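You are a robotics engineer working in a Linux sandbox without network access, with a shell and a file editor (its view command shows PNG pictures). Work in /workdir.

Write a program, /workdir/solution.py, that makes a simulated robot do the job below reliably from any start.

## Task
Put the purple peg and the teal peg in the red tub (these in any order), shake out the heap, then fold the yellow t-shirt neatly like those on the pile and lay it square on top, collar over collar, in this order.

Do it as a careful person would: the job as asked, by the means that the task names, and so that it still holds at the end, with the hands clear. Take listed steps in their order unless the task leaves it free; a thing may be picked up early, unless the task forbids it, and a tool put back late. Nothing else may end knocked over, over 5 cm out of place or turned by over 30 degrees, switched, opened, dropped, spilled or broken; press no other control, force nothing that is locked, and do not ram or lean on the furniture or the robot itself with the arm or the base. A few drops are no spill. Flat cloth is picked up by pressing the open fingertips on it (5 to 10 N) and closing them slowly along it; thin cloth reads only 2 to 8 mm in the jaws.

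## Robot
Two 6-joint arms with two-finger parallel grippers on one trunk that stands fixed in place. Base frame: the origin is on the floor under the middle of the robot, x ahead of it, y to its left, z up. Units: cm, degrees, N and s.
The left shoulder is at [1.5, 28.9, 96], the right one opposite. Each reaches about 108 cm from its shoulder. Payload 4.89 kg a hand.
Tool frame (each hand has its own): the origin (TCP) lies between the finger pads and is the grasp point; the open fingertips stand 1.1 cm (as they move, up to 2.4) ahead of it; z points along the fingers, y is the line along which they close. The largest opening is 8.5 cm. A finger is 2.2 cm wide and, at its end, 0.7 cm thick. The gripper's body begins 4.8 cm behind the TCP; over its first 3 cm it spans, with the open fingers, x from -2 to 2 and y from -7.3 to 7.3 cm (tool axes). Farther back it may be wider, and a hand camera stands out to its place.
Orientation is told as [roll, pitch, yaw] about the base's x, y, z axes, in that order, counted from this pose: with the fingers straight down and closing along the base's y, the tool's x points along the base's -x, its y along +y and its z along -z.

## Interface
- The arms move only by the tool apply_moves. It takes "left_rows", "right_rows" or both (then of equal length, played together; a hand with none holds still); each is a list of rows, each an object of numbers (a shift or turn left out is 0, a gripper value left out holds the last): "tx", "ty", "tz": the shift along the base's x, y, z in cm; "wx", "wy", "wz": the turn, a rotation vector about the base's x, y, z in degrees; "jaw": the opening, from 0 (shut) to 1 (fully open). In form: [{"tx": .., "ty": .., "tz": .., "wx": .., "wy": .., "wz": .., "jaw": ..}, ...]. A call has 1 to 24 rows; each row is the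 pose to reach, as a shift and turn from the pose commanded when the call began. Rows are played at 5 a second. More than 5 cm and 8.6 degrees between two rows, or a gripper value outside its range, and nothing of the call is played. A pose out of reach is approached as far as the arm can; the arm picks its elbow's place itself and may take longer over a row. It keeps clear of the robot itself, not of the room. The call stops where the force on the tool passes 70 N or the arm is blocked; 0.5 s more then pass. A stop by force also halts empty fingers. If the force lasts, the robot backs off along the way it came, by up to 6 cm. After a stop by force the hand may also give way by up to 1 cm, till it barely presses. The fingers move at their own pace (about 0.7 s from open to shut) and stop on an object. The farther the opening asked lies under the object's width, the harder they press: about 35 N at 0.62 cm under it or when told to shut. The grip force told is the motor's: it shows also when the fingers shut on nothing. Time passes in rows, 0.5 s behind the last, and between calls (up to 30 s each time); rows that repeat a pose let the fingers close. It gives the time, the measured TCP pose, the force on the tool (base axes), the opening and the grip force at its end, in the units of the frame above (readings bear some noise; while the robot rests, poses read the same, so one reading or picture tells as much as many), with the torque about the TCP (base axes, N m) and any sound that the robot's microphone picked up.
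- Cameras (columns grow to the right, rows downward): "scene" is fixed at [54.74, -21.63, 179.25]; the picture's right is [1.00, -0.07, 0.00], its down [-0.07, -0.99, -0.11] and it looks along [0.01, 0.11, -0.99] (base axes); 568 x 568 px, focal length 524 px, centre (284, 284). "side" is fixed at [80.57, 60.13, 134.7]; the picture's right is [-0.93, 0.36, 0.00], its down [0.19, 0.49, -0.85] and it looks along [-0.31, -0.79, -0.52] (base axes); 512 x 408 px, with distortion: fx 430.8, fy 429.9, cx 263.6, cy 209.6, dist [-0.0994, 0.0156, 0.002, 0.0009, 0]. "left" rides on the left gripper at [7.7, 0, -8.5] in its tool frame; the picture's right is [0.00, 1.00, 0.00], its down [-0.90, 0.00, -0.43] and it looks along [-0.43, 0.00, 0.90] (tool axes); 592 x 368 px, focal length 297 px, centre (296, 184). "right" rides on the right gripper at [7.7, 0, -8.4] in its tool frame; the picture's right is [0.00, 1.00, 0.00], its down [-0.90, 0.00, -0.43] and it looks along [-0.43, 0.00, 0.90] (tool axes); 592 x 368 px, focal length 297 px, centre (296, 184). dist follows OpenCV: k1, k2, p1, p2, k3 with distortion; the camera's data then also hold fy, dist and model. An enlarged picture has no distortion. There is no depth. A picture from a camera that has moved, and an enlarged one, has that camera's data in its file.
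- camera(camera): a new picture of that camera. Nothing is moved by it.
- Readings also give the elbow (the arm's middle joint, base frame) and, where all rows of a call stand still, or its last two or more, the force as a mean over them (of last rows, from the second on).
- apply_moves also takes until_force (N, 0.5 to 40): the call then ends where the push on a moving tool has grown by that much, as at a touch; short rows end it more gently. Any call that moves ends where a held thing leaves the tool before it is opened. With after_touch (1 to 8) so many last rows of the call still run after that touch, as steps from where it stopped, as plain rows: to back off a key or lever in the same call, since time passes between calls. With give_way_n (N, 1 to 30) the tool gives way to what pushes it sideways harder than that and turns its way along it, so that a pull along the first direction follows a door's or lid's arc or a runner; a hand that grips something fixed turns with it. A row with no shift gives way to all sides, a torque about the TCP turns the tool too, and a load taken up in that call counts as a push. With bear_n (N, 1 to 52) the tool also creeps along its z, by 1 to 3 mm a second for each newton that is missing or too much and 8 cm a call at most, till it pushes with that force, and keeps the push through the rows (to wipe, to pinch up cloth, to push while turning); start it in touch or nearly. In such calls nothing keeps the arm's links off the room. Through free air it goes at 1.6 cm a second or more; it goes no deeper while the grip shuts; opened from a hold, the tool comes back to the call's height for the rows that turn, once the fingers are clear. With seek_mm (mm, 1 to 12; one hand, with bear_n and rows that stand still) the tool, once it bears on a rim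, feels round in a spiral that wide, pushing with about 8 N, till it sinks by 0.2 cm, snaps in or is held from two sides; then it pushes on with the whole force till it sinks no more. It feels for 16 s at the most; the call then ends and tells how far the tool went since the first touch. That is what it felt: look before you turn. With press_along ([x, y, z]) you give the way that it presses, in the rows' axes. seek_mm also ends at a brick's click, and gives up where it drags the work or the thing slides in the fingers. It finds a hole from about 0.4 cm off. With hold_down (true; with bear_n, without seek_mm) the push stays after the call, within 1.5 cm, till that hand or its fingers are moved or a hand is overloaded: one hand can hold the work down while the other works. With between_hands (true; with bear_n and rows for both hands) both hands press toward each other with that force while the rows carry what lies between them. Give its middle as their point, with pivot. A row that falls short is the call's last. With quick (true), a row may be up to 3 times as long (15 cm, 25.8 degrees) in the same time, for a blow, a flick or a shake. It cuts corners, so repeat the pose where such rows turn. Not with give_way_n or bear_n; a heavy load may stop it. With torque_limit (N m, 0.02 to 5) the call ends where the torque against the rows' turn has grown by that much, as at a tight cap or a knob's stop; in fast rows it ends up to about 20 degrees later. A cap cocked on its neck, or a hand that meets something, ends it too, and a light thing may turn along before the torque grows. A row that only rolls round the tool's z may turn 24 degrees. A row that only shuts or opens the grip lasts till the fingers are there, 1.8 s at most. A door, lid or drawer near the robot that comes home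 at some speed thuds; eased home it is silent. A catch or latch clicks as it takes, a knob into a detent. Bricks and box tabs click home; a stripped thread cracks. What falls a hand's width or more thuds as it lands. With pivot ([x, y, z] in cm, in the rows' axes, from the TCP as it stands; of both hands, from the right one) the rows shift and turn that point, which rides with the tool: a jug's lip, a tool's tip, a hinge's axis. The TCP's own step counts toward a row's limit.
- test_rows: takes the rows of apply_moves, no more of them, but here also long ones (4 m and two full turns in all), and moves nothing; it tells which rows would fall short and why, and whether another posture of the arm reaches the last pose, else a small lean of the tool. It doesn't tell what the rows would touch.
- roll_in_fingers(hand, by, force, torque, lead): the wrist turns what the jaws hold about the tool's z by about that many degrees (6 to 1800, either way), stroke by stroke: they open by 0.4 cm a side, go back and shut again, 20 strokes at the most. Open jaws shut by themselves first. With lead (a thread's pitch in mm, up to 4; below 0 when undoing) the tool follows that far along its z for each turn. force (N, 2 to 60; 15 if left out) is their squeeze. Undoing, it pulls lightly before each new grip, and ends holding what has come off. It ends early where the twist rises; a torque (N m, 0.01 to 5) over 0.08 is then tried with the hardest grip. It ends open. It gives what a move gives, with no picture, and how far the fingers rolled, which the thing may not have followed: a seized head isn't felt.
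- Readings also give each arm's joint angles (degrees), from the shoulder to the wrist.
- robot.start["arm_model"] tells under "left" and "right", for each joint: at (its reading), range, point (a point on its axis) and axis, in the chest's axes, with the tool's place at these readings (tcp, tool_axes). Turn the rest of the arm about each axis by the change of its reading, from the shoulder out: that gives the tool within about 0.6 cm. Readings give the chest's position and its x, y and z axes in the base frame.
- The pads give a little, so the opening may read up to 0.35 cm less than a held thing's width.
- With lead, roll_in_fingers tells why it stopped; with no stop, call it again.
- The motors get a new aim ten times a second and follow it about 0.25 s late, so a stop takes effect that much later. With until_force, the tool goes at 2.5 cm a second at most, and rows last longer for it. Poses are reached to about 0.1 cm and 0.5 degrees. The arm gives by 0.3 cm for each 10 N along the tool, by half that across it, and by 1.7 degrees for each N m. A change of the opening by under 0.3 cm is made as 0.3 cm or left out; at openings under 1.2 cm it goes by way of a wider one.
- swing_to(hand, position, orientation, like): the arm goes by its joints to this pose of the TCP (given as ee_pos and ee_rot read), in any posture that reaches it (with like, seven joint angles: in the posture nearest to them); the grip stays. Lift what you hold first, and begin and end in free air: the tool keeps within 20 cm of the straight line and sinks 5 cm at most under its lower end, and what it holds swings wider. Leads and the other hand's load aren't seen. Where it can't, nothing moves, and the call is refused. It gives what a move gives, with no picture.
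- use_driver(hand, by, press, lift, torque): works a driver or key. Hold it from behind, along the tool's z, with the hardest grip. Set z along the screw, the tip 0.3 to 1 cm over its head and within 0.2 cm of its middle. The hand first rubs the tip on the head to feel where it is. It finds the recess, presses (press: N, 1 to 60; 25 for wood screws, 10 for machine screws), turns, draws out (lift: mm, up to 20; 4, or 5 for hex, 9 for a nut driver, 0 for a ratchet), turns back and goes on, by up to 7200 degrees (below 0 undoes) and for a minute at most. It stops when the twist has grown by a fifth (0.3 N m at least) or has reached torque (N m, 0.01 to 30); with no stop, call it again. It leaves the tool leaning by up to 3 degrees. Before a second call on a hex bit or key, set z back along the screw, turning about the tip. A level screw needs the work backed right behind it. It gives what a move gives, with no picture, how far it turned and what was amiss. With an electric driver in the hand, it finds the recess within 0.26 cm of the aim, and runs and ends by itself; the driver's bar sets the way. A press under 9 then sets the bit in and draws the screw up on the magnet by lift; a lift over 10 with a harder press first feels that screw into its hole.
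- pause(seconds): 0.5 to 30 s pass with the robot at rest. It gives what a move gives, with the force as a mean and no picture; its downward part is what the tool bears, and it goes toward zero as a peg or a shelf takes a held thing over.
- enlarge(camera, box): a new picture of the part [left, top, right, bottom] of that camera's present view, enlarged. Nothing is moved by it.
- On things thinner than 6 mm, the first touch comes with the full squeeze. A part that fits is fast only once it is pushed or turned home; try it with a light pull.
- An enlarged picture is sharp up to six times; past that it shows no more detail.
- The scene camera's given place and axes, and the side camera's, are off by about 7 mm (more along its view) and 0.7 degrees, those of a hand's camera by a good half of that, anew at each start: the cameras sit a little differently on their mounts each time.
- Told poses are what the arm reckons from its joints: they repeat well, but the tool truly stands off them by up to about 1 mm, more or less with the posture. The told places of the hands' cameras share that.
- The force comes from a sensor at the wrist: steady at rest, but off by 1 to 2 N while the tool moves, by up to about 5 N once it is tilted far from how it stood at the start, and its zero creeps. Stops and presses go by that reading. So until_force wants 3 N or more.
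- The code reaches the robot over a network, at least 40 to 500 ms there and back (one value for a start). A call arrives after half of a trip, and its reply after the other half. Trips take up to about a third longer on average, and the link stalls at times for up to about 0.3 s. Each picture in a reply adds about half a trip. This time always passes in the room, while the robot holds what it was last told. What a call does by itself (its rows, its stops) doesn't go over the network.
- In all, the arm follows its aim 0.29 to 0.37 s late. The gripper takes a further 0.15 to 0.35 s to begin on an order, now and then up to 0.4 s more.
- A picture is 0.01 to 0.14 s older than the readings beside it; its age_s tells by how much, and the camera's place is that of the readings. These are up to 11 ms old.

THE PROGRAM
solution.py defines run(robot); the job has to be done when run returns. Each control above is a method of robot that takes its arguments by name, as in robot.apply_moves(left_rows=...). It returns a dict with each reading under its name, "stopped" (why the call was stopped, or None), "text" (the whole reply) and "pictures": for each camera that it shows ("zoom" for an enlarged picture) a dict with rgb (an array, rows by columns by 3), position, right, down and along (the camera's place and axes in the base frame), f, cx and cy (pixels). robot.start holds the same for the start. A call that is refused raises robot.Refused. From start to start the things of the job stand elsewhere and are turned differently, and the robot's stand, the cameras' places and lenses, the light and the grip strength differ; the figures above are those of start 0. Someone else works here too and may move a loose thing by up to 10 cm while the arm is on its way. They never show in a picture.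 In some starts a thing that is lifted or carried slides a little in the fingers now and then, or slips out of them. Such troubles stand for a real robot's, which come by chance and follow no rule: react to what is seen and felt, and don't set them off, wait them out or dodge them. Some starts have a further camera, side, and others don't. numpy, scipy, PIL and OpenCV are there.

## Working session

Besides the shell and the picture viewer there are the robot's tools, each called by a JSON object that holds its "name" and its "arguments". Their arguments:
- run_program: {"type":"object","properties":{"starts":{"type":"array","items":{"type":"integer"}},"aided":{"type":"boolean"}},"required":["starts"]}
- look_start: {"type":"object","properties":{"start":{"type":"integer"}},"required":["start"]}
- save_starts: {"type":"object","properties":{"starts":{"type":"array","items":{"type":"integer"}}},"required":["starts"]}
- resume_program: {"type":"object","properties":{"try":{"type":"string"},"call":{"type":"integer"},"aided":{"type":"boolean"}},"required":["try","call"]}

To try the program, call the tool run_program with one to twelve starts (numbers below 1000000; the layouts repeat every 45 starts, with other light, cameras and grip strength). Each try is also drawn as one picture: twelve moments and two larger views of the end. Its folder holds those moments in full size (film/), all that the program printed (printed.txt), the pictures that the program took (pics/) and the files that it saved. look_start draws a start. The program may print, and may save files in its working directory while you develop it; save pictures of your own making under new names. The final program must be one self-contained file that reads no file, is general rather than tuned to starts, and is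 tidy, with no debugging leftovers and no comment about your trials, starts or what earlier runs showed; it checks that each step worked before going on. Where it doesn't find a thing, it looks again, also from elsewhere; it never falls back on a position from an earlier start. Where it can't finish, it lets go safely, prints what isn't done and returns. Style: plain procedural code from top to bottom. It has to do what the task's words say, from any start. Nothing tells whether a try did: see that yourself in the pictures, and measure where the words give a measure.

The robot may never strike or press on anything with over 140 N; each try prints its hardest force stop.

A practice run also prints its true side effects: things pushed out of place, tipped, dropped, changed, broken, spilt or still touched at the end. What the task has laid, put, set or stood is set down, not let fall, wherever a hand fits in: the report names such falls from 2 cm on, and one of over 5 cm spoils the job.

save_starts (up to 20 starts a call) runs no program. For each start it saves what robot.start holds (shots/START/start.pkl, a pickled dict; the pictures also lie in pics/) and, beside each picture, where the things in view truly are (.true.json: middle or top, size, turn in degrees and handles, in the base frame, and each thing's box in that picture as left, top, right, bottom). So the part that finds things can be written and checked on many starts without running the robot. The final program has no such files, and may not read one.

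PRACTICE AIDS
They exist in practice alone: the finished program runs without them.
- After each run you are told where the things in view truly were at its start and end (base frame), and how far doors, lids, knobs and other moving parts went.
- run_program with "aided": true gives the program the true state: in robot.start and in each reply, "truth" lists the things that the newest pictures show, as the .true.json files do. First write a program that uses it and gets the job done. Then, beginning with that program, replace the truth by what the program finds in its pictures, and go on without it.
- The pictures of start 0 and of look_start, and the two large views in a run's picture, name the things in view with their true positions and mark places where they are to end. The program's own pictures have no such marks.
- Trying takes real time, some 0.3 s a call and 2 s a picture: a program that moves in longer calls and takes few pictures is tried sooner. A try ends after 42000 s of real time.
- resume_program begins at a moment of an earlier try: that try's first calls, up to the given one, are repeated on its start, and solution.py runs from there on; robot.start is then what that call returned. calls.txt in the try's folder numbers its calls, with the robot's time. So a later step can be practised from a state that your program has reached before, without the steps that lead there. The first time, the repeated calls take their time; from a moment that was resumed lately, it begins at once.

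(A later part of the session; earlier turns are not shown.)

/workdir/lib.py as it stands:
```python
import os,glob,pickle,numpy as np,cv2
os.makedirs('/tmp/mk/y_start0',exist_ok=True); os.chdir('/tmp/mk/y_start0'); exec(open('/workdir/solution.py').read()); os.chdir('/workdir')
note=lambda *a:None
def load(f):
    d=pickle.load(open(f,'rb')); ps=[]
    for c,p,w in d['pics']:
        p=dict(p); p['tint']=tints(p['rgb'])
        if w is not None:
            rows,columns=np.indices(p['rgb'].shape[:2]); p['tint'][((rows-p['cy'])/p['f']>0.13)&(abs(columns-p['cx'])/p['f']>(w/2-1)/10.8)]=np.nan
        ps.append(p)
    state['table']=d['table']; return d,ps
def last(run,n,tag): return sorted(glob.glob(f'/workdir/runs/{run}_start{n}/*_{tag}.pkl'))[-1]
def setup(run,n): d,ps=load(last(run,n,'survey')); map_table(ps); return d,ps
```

```bash
cd /workdir; cat /tmp/dm.py; python3 view.py 4 0.7 raw drag 017 26,335,319,27,28,323; grep -E 'drag<|release<draw' runs/017_start335/log.txt | cut -c1-60,115-250; grep -n -i -E 'drag|apply' runs/017_start335/calls.txt | tail -5; sed -n 135,160p runs/017_start335/calls.txt | cut -c1-160
```

```text
import re,glob,sys,pickle,numpy as np
exec(open('/workdir/lib.py').read())
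from ortho import sheet
def frame_view(p,c,ax,z,s=8,hw=17,hl=19):
    v,u=np.indices((2*hl*s,2*hw*s)); W=c+((hl-v/s)[...,None]*ax+(hw-u/s)[...,None]*left_of(ax))
    r=np.dstack([W,np.full(u.shape,z)])-p['position']; d=r@p['along']
    return cv2.remap(p['rgb'],(p['cx']+p['f']*(r@p['right'])/d).astype('f4'),(p['cy']+p['f']*(r@p['down'])/d).astype('f4'),cv2.INTER_CUBIC)
def arr(s): return np.array([float(x) for x in s.split()])
ims=[]
for dn in sorted(glob.glob(f'/workdir/runs/{sys.argv[1]}_start*')):
  L=open(dn+'/log.txt').read()
  for k,f in enumerate(sorted(glob.glob(dn+'/*_drag.pkl'))):
    d,ps=load(f); p=ps[0]
    B=re.findall(r'\nbundle \{origin:\[(.*?)\] axis:<(.*?)> width:(\S+) length:(\S+) middle:\[(.*?)\]',L.split('\nDRAG')[k])[-1]
    D=re.findall(r'\ndrag \[(.*?)\] \[(.*?)\] held \[(.*?)\] bearing (\S+) stop \[(.*?)\] (\S+) (\S+) (\S+)',L)[k]
    ax=heading(float(B[1])+float(D[5])); stop=arr(D[4]); c=stop+np.array([10,5])@axes_of(ax)
    im=frame_view(p,c,ax,d['table']+1.5).copy(); px=lambda q:(lambda w:(int((17-w[1])*8),int((19-w[0])*8)))(axes_of(ax)@(np.array(q[:2])-c))
    m=find_shirt([p],1.5)[0]
    for q in cells(m&(distance_from(~m)<0.3)): cv2.circle(im,px(q),0,(0,0,0))
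    t=d['truth']['yellow t-shirt']
    for q in (t['neck'],t['centre']): cv2.circle(im,px(q),3,(255,0,255),1)
    cv2.circle(im,px(stop),3,(255,0,0),-1); cv2.line(im,px(stop),px(stop+22*heading(float(D[3])+float(D[5]))),(255,0,0))
    v=p['position']-np.r_[c,75]; cv2.line(im,px(c),px(c+v[:2]/v[2]*5),(0,0,255))
    cv2.putText(im,dn[-3:],(3,12),0,.45,(200,0,200)); ims.append(im)
sheet(ims,4)
  . lay_for_drag<persist n22  clk 242 real 4484 | [  69.5   .56 | [57.9  8.3 98.9 35.3 -8.4  7.4] F[0.7 0.6 0.2] w0.68  
  . lay_for_drag<persist n17  clk 246.2 real 4697 | [  82.1 w0.56 | [70.5 -9.7 75.7 34.9 -8.6 12.7] F[-0.1  1.6  0.9] w0.68  
  . drag<draw_onto_pile n23  clk 280.3 real 5538 | [ 52.1  3 [102.1 -38.   86.4 -12.3  18.5   8.4] F[-0.1 -0.4 -0.7] w0.36  
  . drag<draw_onto_pile n11  clk 287.5 real 5899 | [ 84.6  - [ 94.6 -54.   79.7 -39.4  20.2  -1. ] F[0.1 1.3 2.6] w0.36  
  . release<draw_onto_pile n1  clk 289 real 5974 | [ 84.6  - [ 94.6 -54.   79.5 -39.4  20.2  -1. ] F[ 1.  -0.1 -0.4] w4.04  
  . release<draw_onto_pile n3  clk 290.3 real 6015 | [ 84.6  | [ 94.1 -56.6  84.5 -39.4  20.3  -0.9] F[ 0.5 -0.7 -0.8] w4.04  
  . drag<draw_off_pile n24  clk 315.8 real 6865 | [ 52.1  36[  72.2   -3.6   79.  -117.1    5.1  -16.1] F[0.3 0.2 0. ] w0.64  
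  . drag<draw_off_pile n3  clk 317.1 real 6930 | [ 52.1  36.  69.8   -0.1   75.7 -114.6    6.   -16.3] F[ 0.7 -0.5  1.2] w0.64  
  . release<draw_off_pile n1  clk 318.6 real 7011 | [ 52.1  | [  69.8   -0.1   75.6 -114.6    6.   -16.3] F[0.3 0.2 0.2] w4.04  
  . release<draw_off_pile n3  clk 320.1 real 7053 | [ 52.1  | [  68.6    2.2   80.6 -114.6    6.   -16.3] F[ 0.4  0.2 -0.2] w4.04  
  . lay_for_drag<persist n24  clk 343.9 real 7851 | [ 76.6  | [ 88.9  11.3  99.8 154.   18.2  21.8] F[ 0.1 -1.2 -0.9] w0.48  
  . lay_for_drag<persist n2  clk 345.9 real 7927 | [ 77.3  1 [ 91.2  15.2  99.8 166.2  23.5  29.7] F[ 0.7 -1.  -0.6] w0.48  
  . lay_for_drag<persist n17  clk 350.9 real 8136 | [ 71.9  | [ 85.7  -6.9  75.7 166.2   3.4  14.5] F[-0.8  0.4  0.9] w0.48  
  . drag<draw_onto_pile n20  clk 387.7 real 8642 | [ 52.   3 [ 98.4 -42.3  86.5 -28.6  20.1   2.7] F[ 0.6 -0.1 -0.7] w0.52  
  . drag<draw_onto_pile n9  clk 393.5 real 8866 | [ 83.9  -8[ 92.3 -58.9  79.6 -47.8  19.8  -3.8] F[0.5 0.7 1.3] w0.48  
  . release<draw_onto_pile n1  clk 395 real 8914 | [ 83.9  - [ 92.3 -58.9  79.5 -47.8  19.8  -3.8] F[ 0.4 -0.2 -0.1] w3.96  
  . release<draw_onto_pile n3  clk 396.5 real 8941 | [ 83.9  | [ 91.8 -61.4  84.5 -47.8  19.8  -3.8] F[ 0.  -0.2 -0.3] w3.96  
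183:183 395.0 s apply_moves
184:184 396.5 s apply_moves
185:185 400.7 s apply_moves
187:187 404.7 s apply_moves
191:191 406.2 s apply_moves
135 280.3 s apply_moves
136 284.4 s apply_moves
137 284.5 s camera
138 287.5 s apply_moves
139 289.0 s apply_moves
140 290.3 s apply_moves
141 294.5 s apply_moves
142 294.6 s camera
143 298.5 s apply_moves
144 298.6 s camera
145 302.1 s apply_moves
146 303.8 s apply_moves
147 310.2 s apply_moves
148 315.8 s apply_moves
149 317.1 s apply_moves
150 318.6 s apply_moves
151 320.1 s apply_moves
152 325.0 s apply_moves
153 325.1 s camera
154 325.2 s camera
155 329.0 s apply_moves
156 330.7 s apply_moves
157 337.1 s apply_moves
158 343.9 s apply_moves
159 345.9 s apply_moves
160 350.9 s apply_moves
```

View /workdir/pics/m.png

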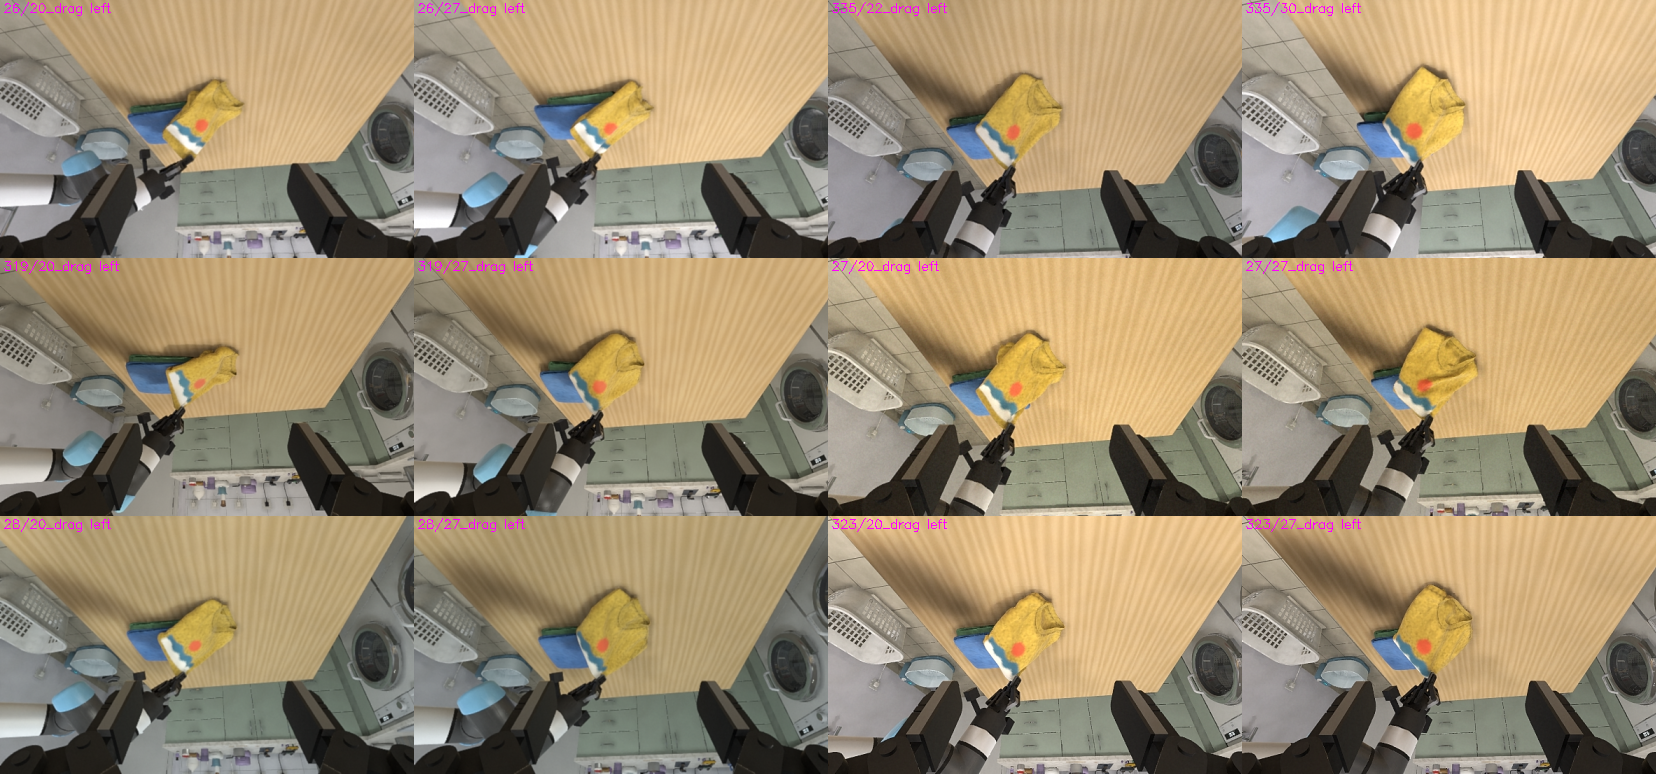

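```bash
cd /workdir; python3 /tmp/stg.py 017 26,318,329,326,29,27,319,323,315,337,28,335; for d in runs/017_start*; do echo == $d; grep -E '^(frame|strip|side .* \{l|side .* \{r|pile felt|nearer)' $d/log.txt | sed 's/ area:[0-9.]*//' | cut -c1-200; done
```

```text
== runs/017_start26
pile felt {origin:[ 96.8 -45.3] axis:<44.9> width:17.35 length:21.22 middle:[104.3 -37.8] sides:[8.913 8.792] height:3.802}
frame {origin:[64.1  1.9] axis:<2.5> width:32.06 length:42.14 middle:[85.2  2.8] sides:[19.98 19.9]}
side left {left:[96.5 23.1] right:[65.7 17.9]} [63.8  9. ] <96.6>
side right {left:[ 67.3 -13.6] right:[ 99.1 -16.2]} [64.5 -5.2] <-87.5>
strip {origin:[63.   1.8] axis:<4.6> width:14.59 length:42.63 middle:[84.2  3.5] sides:[7.486 8.101]}
nearer 4.776
== runs/017_start27
pile felt {origin:[ 90.8 -52.8] axis:<51.4> width:17 length:19.84 middle:[ 97. -45.] sides:[8.717 8.655] height:4.13}
frame {origin:[58.  -8.5] axis:<0.4> width:29.9 length:42.83 middle:[79.4 -8.4] sides:[23.81 22.72]}
side left {left:[88.2 15.4] right:[60.4  6.3]} [57.9 -1.6] <94.4>
side right {left:[ 60.7 -22.9] right:[ 91.5 -30.6]} [ 58.  -15.5] <-89.6>
strip {origin:[57.8 -9.4] axis:<3.6> width:15.13 length:42.32 middle:[79.  -8.1] sides:[8.143 8.682]}
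nearer 2.563
== runs/017_start28
pile felt {origin:[ 96.2 -46.1] axis:<43.6> width:17.43 length:21.17 middle:[103.8 -38.8] sides:[8.959 8.882] height:3.796}
frame {origin:[56.1 -4.9] axis:<-0.4> width:30.5 length:43.15 middle:[77.7 -5. ] sides:[23.1 22.4]}
side left {left:[88.7 17.9] right:[58.5  9.9]} [56.1  2.3] <93.6>
side right {left:[ 58.4 -19.6] right:[ 89.7 -27.2]} [ 56.  -12.1] <-90.4>
strip {origin:[55.7 -5.6] axis:<3.3> width:15.5 length:43.12 middle:[77.2 -4.4] sides:[8.559 10.49]}
nearer -1.512
== runs/017_start29
pile felt {origin:[107.2 -60.8] axis:<67.8> width:17.44 length:20.92 middle:[111.2 -51.1] sides:[8.867 8.831] height:3.974}
frame {origin:[ 68.7 -14.3] axis:<3.9> width:31.92 length:42.45 middle:[ 89.8 -12.9] sides:[22.63 20.59]}
side left {left:[96.7 10. ] right:[69.9  1.4]} [68.2 -7.1] <97.9>
side right {left:[ 72.1 -29.9] right:[102.2 -31.5]} [ 69.1 -21.5] <-86.1>
strip {origin:[ 67.1 -15. ] axis:<7.6> width:15.15 length:43.25 middle:[ 88.6 -12.2] sides:[7.95 9]}
nearer 11.65
== runs/017_start315
pile felt {origin:[ 94.6 -52.9] axis:<53.2> width:17.47 length:21.11 middle:[100.9 -44.5] sides:[8.933 8.914] height:3.739}
frame {origin:[ 60.8 -10.6] axis:<0.0> width:31.75 length:41.5 middle:[ 81.5 -10.6] sides:[23.37 23.37]}
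side left {left:[92.  12.6] right:[63.2  5.1]} [60.8 -3.4] <94.1>
side right {left:[ 63.3 -26.1] right:[ 92.  -33.8]} [ 60.8 -17.8] <-90.0>
strip {origin:[ 59.5 -10.4] axis:<1.5> width:15.17 length:42.16 middle:[80.6 -9.8] sides:[8.737 9.647]}
nearer 2.999
== runs/017_start318
pile felt {origin:[ 99.9 -56.3] axis:<36.9> width:17.12 length:20.8 middle:[108.2 -50.1] sides:[8.873 8.728] height:3.849}
frame {origin:[ 64.2 -12.9] axis:<0.8> width:31.01 length:41.82 middle:[ 85.2 -12.6] sides:[19.96 19.34]}
side left {left:[96.1  7. ] right:[66.5  2.6]} [64.1 -5.9] <94.9>
side right {left:[ 66.9 -27.6] right:[ 97.2 -31.3]} [ 64.3 -19.9] <-89.2>
strip {origin:[ 62.9 -12.7] axis:<2.0> width:13.96 length:42.69 middle:[ 84.2 -11.9] sides:[7.309 7.994]}
nearer 8.431
== runs/017_start319
pile felt {origin:[ 89.7 -62.3] axis:<33.9> width:17.64 length:21.39 middle:[ 98.6 -56.4] sides:[8.991 8.962] height:3.729}
frame {origin:[ 55.7 -15. ] axis:<0.9> width:30.31 length:41.83 middle:[ 76.7 -14.6] sides:[23.47 22.8]}
side left {left:[87.   8.8] right:[58.  -0.1]} [55.6 -7.7] <95.0>
side right {left:[ 58.4 -30.1] right:[ 87.9 -37.1]} [ 55.9 -22.3] <-89.1>
strip {origin:[ 55.5 -15.2] axis:<2.9> width:16.14 length:41.63 middle:[ 76.3 -14.1] sides:[8.746 9.013]}
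nearer -0.4104
== runs/017_start323
pile felt {origin:[ 91.3 -54.8] axis:<47.4> width:16.92 length:20.46 middle:[ 98.2 -47.3] sides:[8.714 8.634] height:4.12}
frame {origin:[55.8 -8. ] axis:<-0.4> width:29.29 length:41.75 middle:[76.7 -8.1] sides:[22.41 20.6]}
side left {left:[88.  14.1] right:[58.2  6.6]} [55.8 -1. ] <93.7>
side right {left:[ 57.8 -22.3] right:[ 87.8 -28.6]} [ 55.7 -14.9] <-90.4>
strip {origin:[53.5 -8.3] axis:<1.7> width:15.28 length:43.71 middle:[75.3 -7.7] sides:[8.819 8.869]}
nearer 0.6232
== runs/017_start326
pile felt {origin:[100.9 -38.8] axis:<36.1> width:17.42 length:21.14 middle:[109.4 -32.6] sides:[8.912 8.857] height:3.919}
frame {origin:[62.   0.9] axis:<-0.3> width:30.79 length:44.02 middle:[84.   0.8] sides:[24.52 22.73]}
side left {left:[95.8 25.1] right:[64.5 16.1]} [62.   8.1] <93.6>
side right {left:[ 64.2 -14.5] right:[ 95.7 -21.8]} [62.  -6.2] <-90.3>
strip {origin:[61.9  0.5] axis:<2.3> width:14.24 length:43.54 middle:[83.6  1.3] sides:[7.824 8.691]}
nearer 4.75
== runs/017_start329
pile felt {origin:[ 92.  -49.3] axis:<24.1> width:17.25 length:21.33 middle:[101.7 -45. ] sides:[8.781 8.773] height:3.945}
frame {origin:[56.7 -5.6] axis:<-1.2> width:31.92 length:41.67 middle:[77.6 -6.1] sides:[22.01 19.47]}
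side left {left:[86.8 15.5] right:[59.6 10.1]} [56.9  1.4] <92.9>
side right {left:[ 58.8 -21.1] right:[ 89.  -25.3]} [ 56.6 -12.7] <-91.2>
strip {origin:[55.5 -6.3] axis:<0.3> width:14.11 length:42.48 middle:[76.7 -6.2] sides:[7.837 7.712]}
nearer -1.679
== runs/017_start335
pile felt {origin:[ 88.9 -50.3] axis:<49.8> width:17.61 length:21.49 middle:[ 95.8 -42.1] sides:[9.07 9.015] height:3.92}
frame {origin:[57.5 -2.4] axis:<0.0> width:30.9 length:44.25 middle:[79.6 -2.4] sides:[23.19 22.81]}
side left {left:[90.7 20.7] right:[59.9 13.1]} [57.5  4.8] <93.9>
side right {left:[ 60.2 -18.4] right:[ 91.8 -24.9]} [57.5 -9.7] <-90.0>
strip {origin:[57.3 -2.7] axis:<2.8> width:15.66 length:43.54 middle:[79.  -1.6] sides:[8.912 9.874]}
nearer -1.005
== runs/017_start337
pile felt {origin:[ 88.1 -52.4] axis:<26.9> width:17.69 length:21.59 middle:[ 97.7 -47.6] sides:[9.189 9.038] height:4.09}
frame {origin:[53.  -9.2] axis:<0.6> width:30.6 length:42.28 middle:[74.1 -8.9] sides:[22.32 19.68]}
side left {left:[85.6 13.4] right:[55.6  6.1]} [52.9 -1.9] <94.7>
side right {left:[ 55.5 -24.4] right:[ 85.2 -28. ]} [ 53.1 -16.5] <-89.4>
strip {origin:[52.5 -9.1] axis:<4.6> width:16.17 length:42.98 middle:[73.9 -7.4] sides:[8.364 9.845]}
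nearer -4.159
```

View /workdir/pics/m.png

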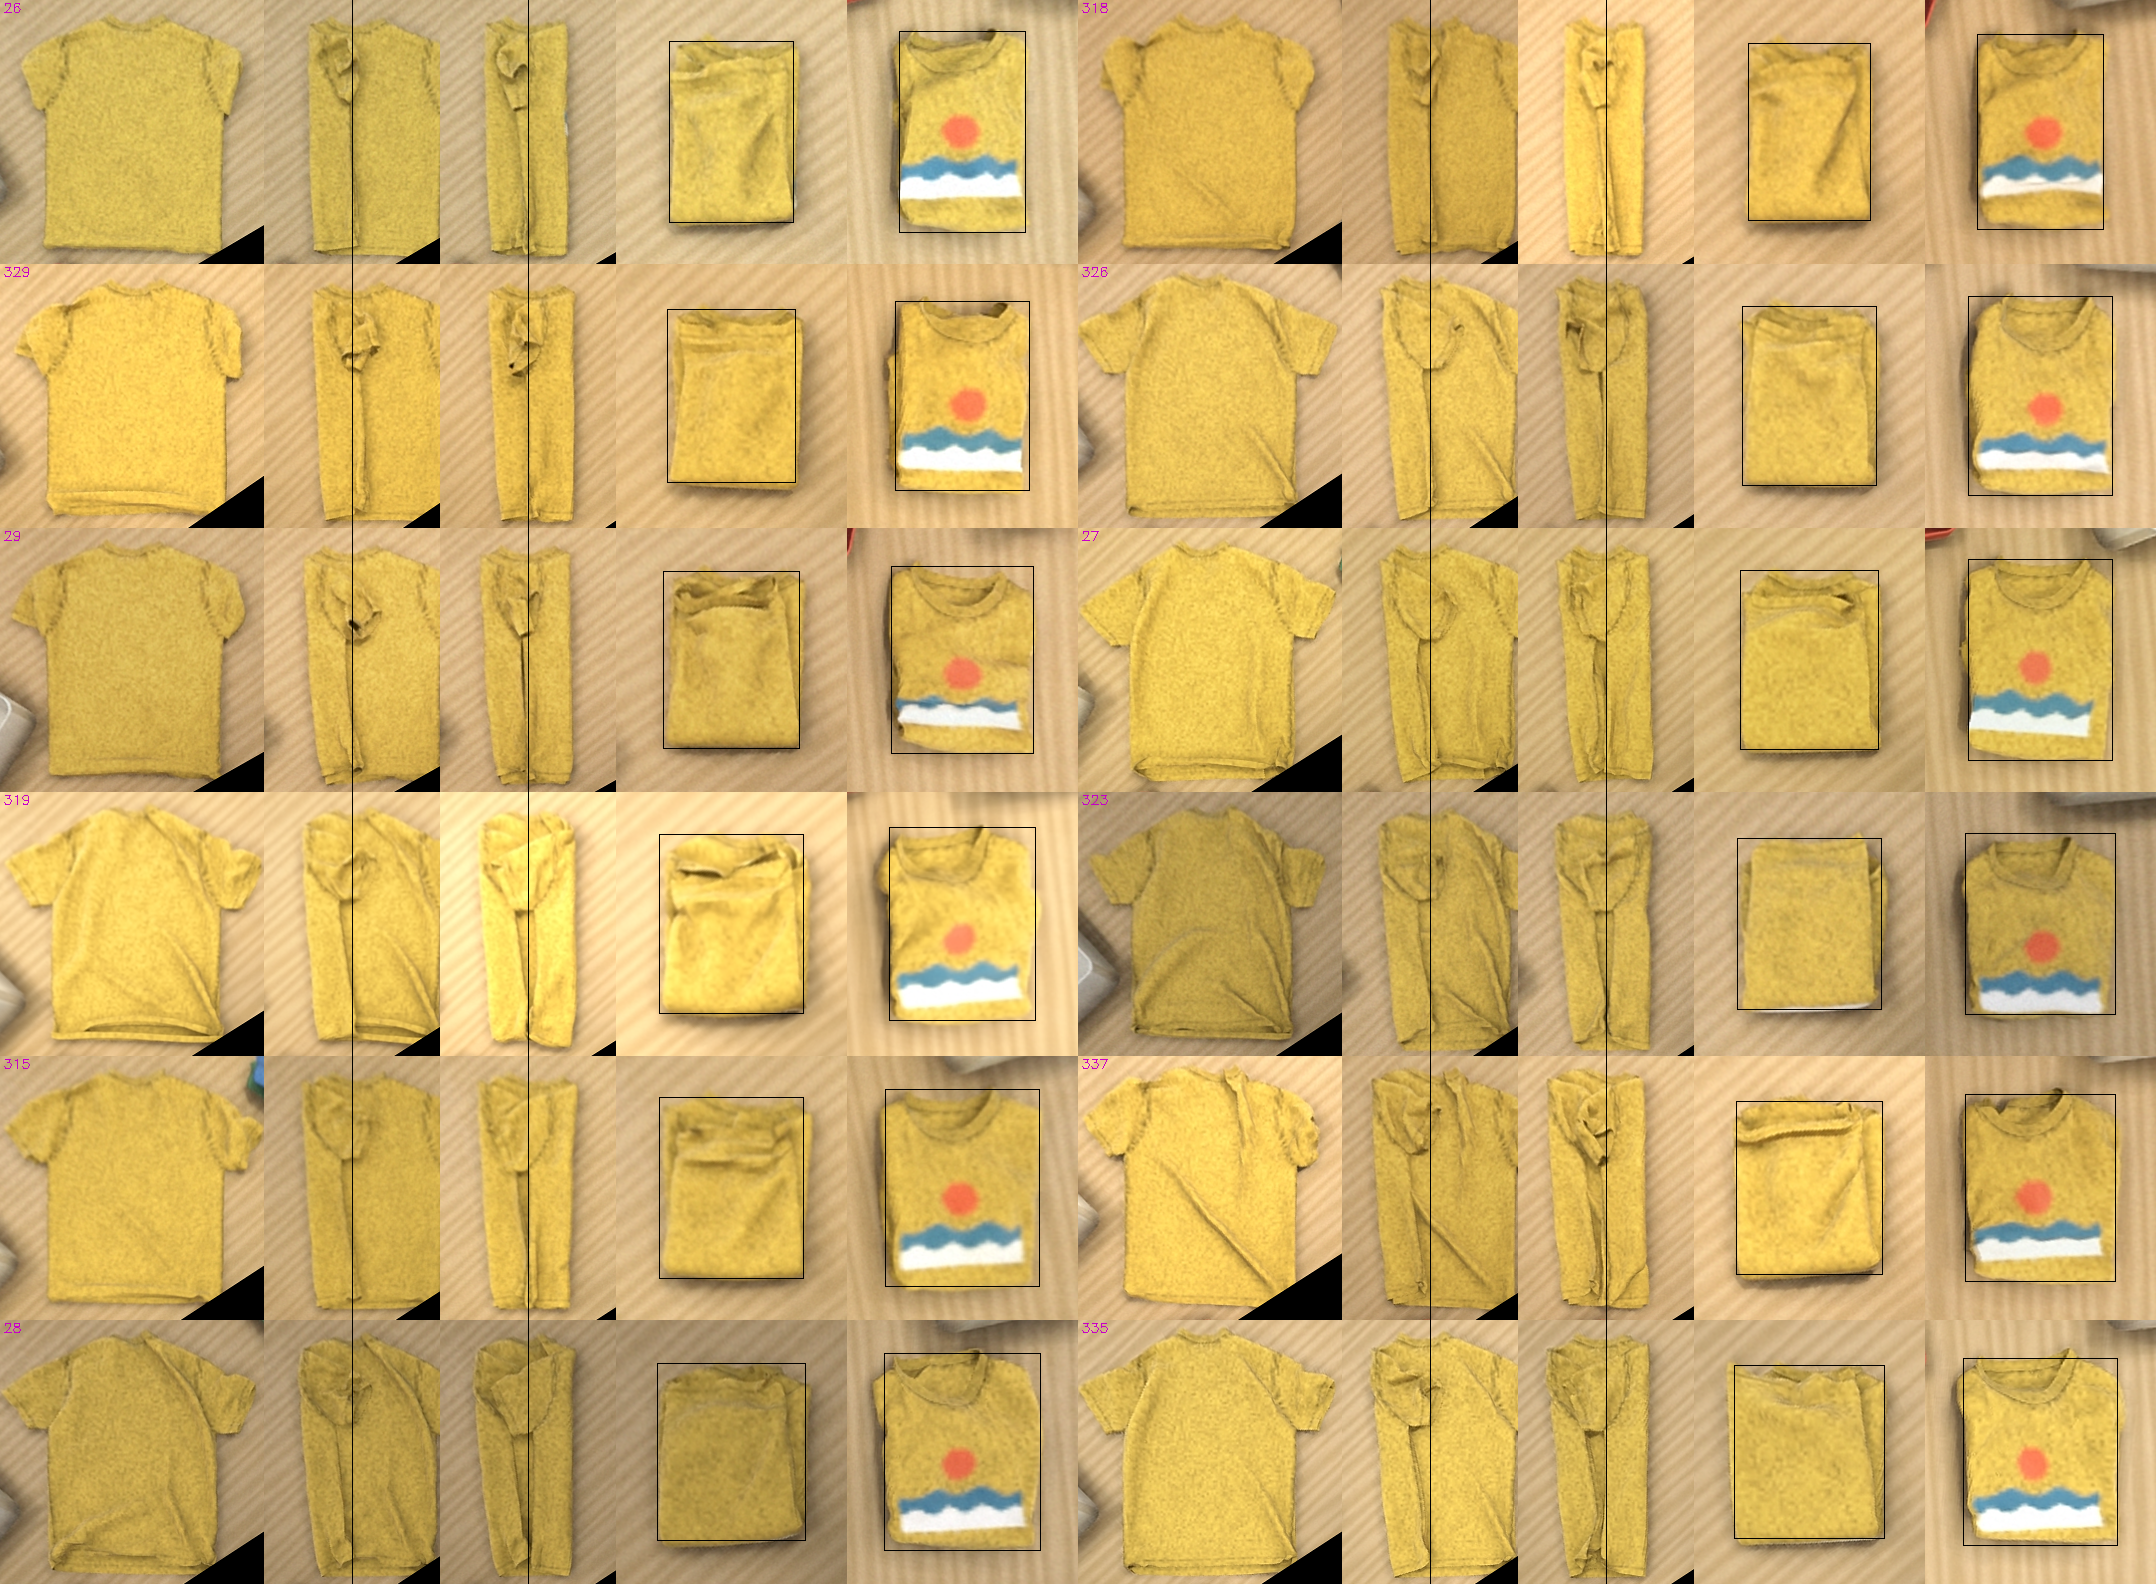

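```bash
cd /workdir; ls; ls src src/p bak runs; wc -l src/p/*; cat build.sh; cat src/v17.py; cat src/dev.py
```

```text
bak
build.sh
chain.py
col.py
fit2.py
fitcol.py
layouts.pkl
lib.py
mk.sh
mock.py
mock0.py
mockall.sh
mont.py
ortho.py
pics
runs
score.py
shots
solution.py
src
start0
sub.py
tab.py
view.py
bak:
p_014
p_015
p_016

runs:
013_start135
013_start136
013_start137
013_start138
013_start139
013_start141
013_start142
013_start144
013_start145
013_start146
013_start149
013_start152
014_start180
014_start183
014_start184
014_start185
014_start188
014_start189
014_start190
014_start192
014_start193
014_start195
014_start198
014_start199
015_start20
015_start21
015_start22
015_start229
015_start23
015_start230
015_start233
015_start236
015_start238
015_start239
015_start24
015_start25
016_start270
016_start273
016_start274
016_start278
016_start280
016_start281
016_start283
016_start284
016_start290
016_start292
016_start294
016_start295
017_start26
017_start27
017_start28
017_start29
017_start315
017_start318
017_start319
017_start323
017_start326
017_start329
017_start335
017_start337

src:
dev.py
e1.py
e2.py
e3.py
e4.py
p
v11.py
v12.py
v13.py
v14.py
v15.py
v16.py
v17.py
v8.py
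xlib.py

src/p:
1_head.py
2_arm.py
3_see.py
4_pegs.py
5_cloth.py
  170 src/p/1_head.py
  248 src/p/2_arm.py
  269 src/p/3_see.py
  116 src/p/4_pegs.py
  564 src/p/5_cloth.py
 1367 total
#!/bin/bash
# build.sh dev [variants.py] | final
cd /workdir
if [ "$1" = final ]; then cat src/p/*.py | grep -v '#dev$' > solution.py
else (cat src/p/*.py src/dev.py; if [ -n "$2" ]; then cat "$2"; else echo 'VARIANTS = {}'; fi) > solution.py; fi
python3 -c "import ast;ast.parse(open('/workdir/solution.py').read())"; wc -l solution.py
VARIANTS = {n: dict(FORCE_AGAIN=1) for n in (319, 318, 326, 323, 335, 329, 337, 315, 26, 27, 28, 29)}


# ---- development hooks
import os, time, pickle, sys
_LOG = open('log.txt', 'a'); _D = {'pics': [], 'n': 0, 't0': time.time(), 'truth': None}
np.set_printoptions(precision=1, suppress=True, linewidth=250)
def _fmt(x):
    if isinstance(x, dict): return '{' + ' '.join('%s:%s' % (k, _fmt(v)) for k, v in x.items() if k != 'cells') + '}'
    if isinstance(x, (list, tuple)): return '[' + ' '.join(_fmt(v) for v in x) + ']'
    if isinstance(x, (float, np.floating)): return '%.4g' % x
    if isinstance(x, np.ndarray) and x.shape == (2,) and abs(np.linalg.norm(x) - 1) < 1e-3: return '<%.1f>' % angle_of(x)
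    return str(x)
def note(*a): _LOG.write(' '.join(_fmt(x) for x in a) + '\n'); _LOG.flush()
def _caller():
    f = sys._getframe(2); names = []
    while f and len(names) < 2:
        if f.f_code.co_name not in ('play', 'move', 'choose', 'with_leans', '<listcomp>', '<dictcomp>'): names.append(f.f_code.co_name)
        f = f.f_back
    return '<'.join(names)
def brief(r, n, options):
    extra = [l for l in r['text'].split('\n') if l and not l.startswith(('clock', 'left_', 'right_', 'chest')) and 'joints allow' not in l]
    note('  .', _caller(), 'n%d' % n, options or '', 'clk', r['clock'], 'real %.0f' % (time.time() - _D['t0']),
         *['| %s F%s w%.2f' % (measured_pose(h, state[h][3])[:6], np.array(r[h + '_contact_force']), r[h + '_width']) for h in HANDS], r['stopped'] or '', extra or '')
def tight(options, balls, strains, best):
    o = overlap(*[balls[h][best[h]][None] for h in HANDS])[0]; s = [strains[h][best[h]] for h in HANDS]
    if o > 0.3 or max(s) > 0.3: note('  TIGHT', _caller(), 'overlap', o, 'strain', s, *[options[h][0][best[h]] for h in HANDS])
class _Spy:
    def __init__(s, robot): s.r = robot; s.Refused = robot.Refused
    def __getattr__(s, k): return getattr(s.r, k)
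    def camera(s, camera):
        r = s.r.camera(camera=camera)
        if r.get('truth'): _D['truth'] = {**(_D['truth'] or {}), **{t['name']: t for t in r['truth']}}
        return r
def keep(cam, picture): _D['pics'] = _D['pics'][-3:] + [(cam, dict(picture), state['reply'].get(cam + '_width'))]
def snap(tag, mask=None, n=2):
    _D['n'] += 1; t = (_D['truth'] or {}).get('yellow t-shirt')
    if t and tag not in ('peg', 'tub', 'pegs', 'pile'): note('TRUTH', tag, {k: v for k, v in t.items() if k not in ('name', 'box', 'corners')})
    pickle.dump({'pics': _D['pics'][-n:], 'truth': _D['truth'], 'mask': None if mask is None else np.packbits(mask), 'table': state['table'],
                 'hands': {h: state[h] for h in HANDS}, 'pile': {k: v for k, v in state.get('pile', {}).items() if k != 'cells'}}, open('%02d_%s.pkl' % (_D['n'], tag), 'wb'))
def _shots(tag, cams):
    _D['truth'] = {k: v for k, v in (_D['truth'] or {}).items() if k != 'yellow t-shirt'}
    for c in cams: keep(c, state['robot'].camera(camera=c)['pictures'][c])
    snap(tag, n=len(cams))
def hand_shots(tag, hands):
    if tag in SHOTS: _shots(tag + 'H', list(hands))
def fixed_shots(tag):
    if tag in SHOTS: _shots(tag + 'F', [c for c in ('side', 'scene') if c in state['robot'].start['pictures']][:2])
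SHOTS = ('trouble',)
def start_number(): return int(os.getcwd().split('start')[-1].split('_')[0])
def variant():
    state['robot'] = _Spy(state['robot'])
    v = VARIANTS.get(start_number(), {}); globals().update(v); note('variant', v)
_find_site = find_site
def find_site(footprint, reached, angles, wish):
    o, a = _find_site(footprint, reached, angles, wish); _D['n'] += 1
    im = np.dstack([np.clip(state['room'] * 20 + 128, 0, 255).astype('u1')] * 3); im[state['room'] < 0, 2] = 0
    for h, d in state["obstacles"][-1:]: im[abs(d) < 0.3] = (255, 0, 255)
    for p in o + np.array(footprint) @ np.array([a, left_of(a)]): cv2.circle(im, tuple(int(v) for v in ((p - MAP_CORNER) / CELL)[::-1]), 2, (0, 0, 255), -1)
    cv2.imwrite('%02d_site.png' % _D['n'], np.rot90(im)); return o, a
FORCE_REDO = 0
FORCE_AGAIN = 0
```

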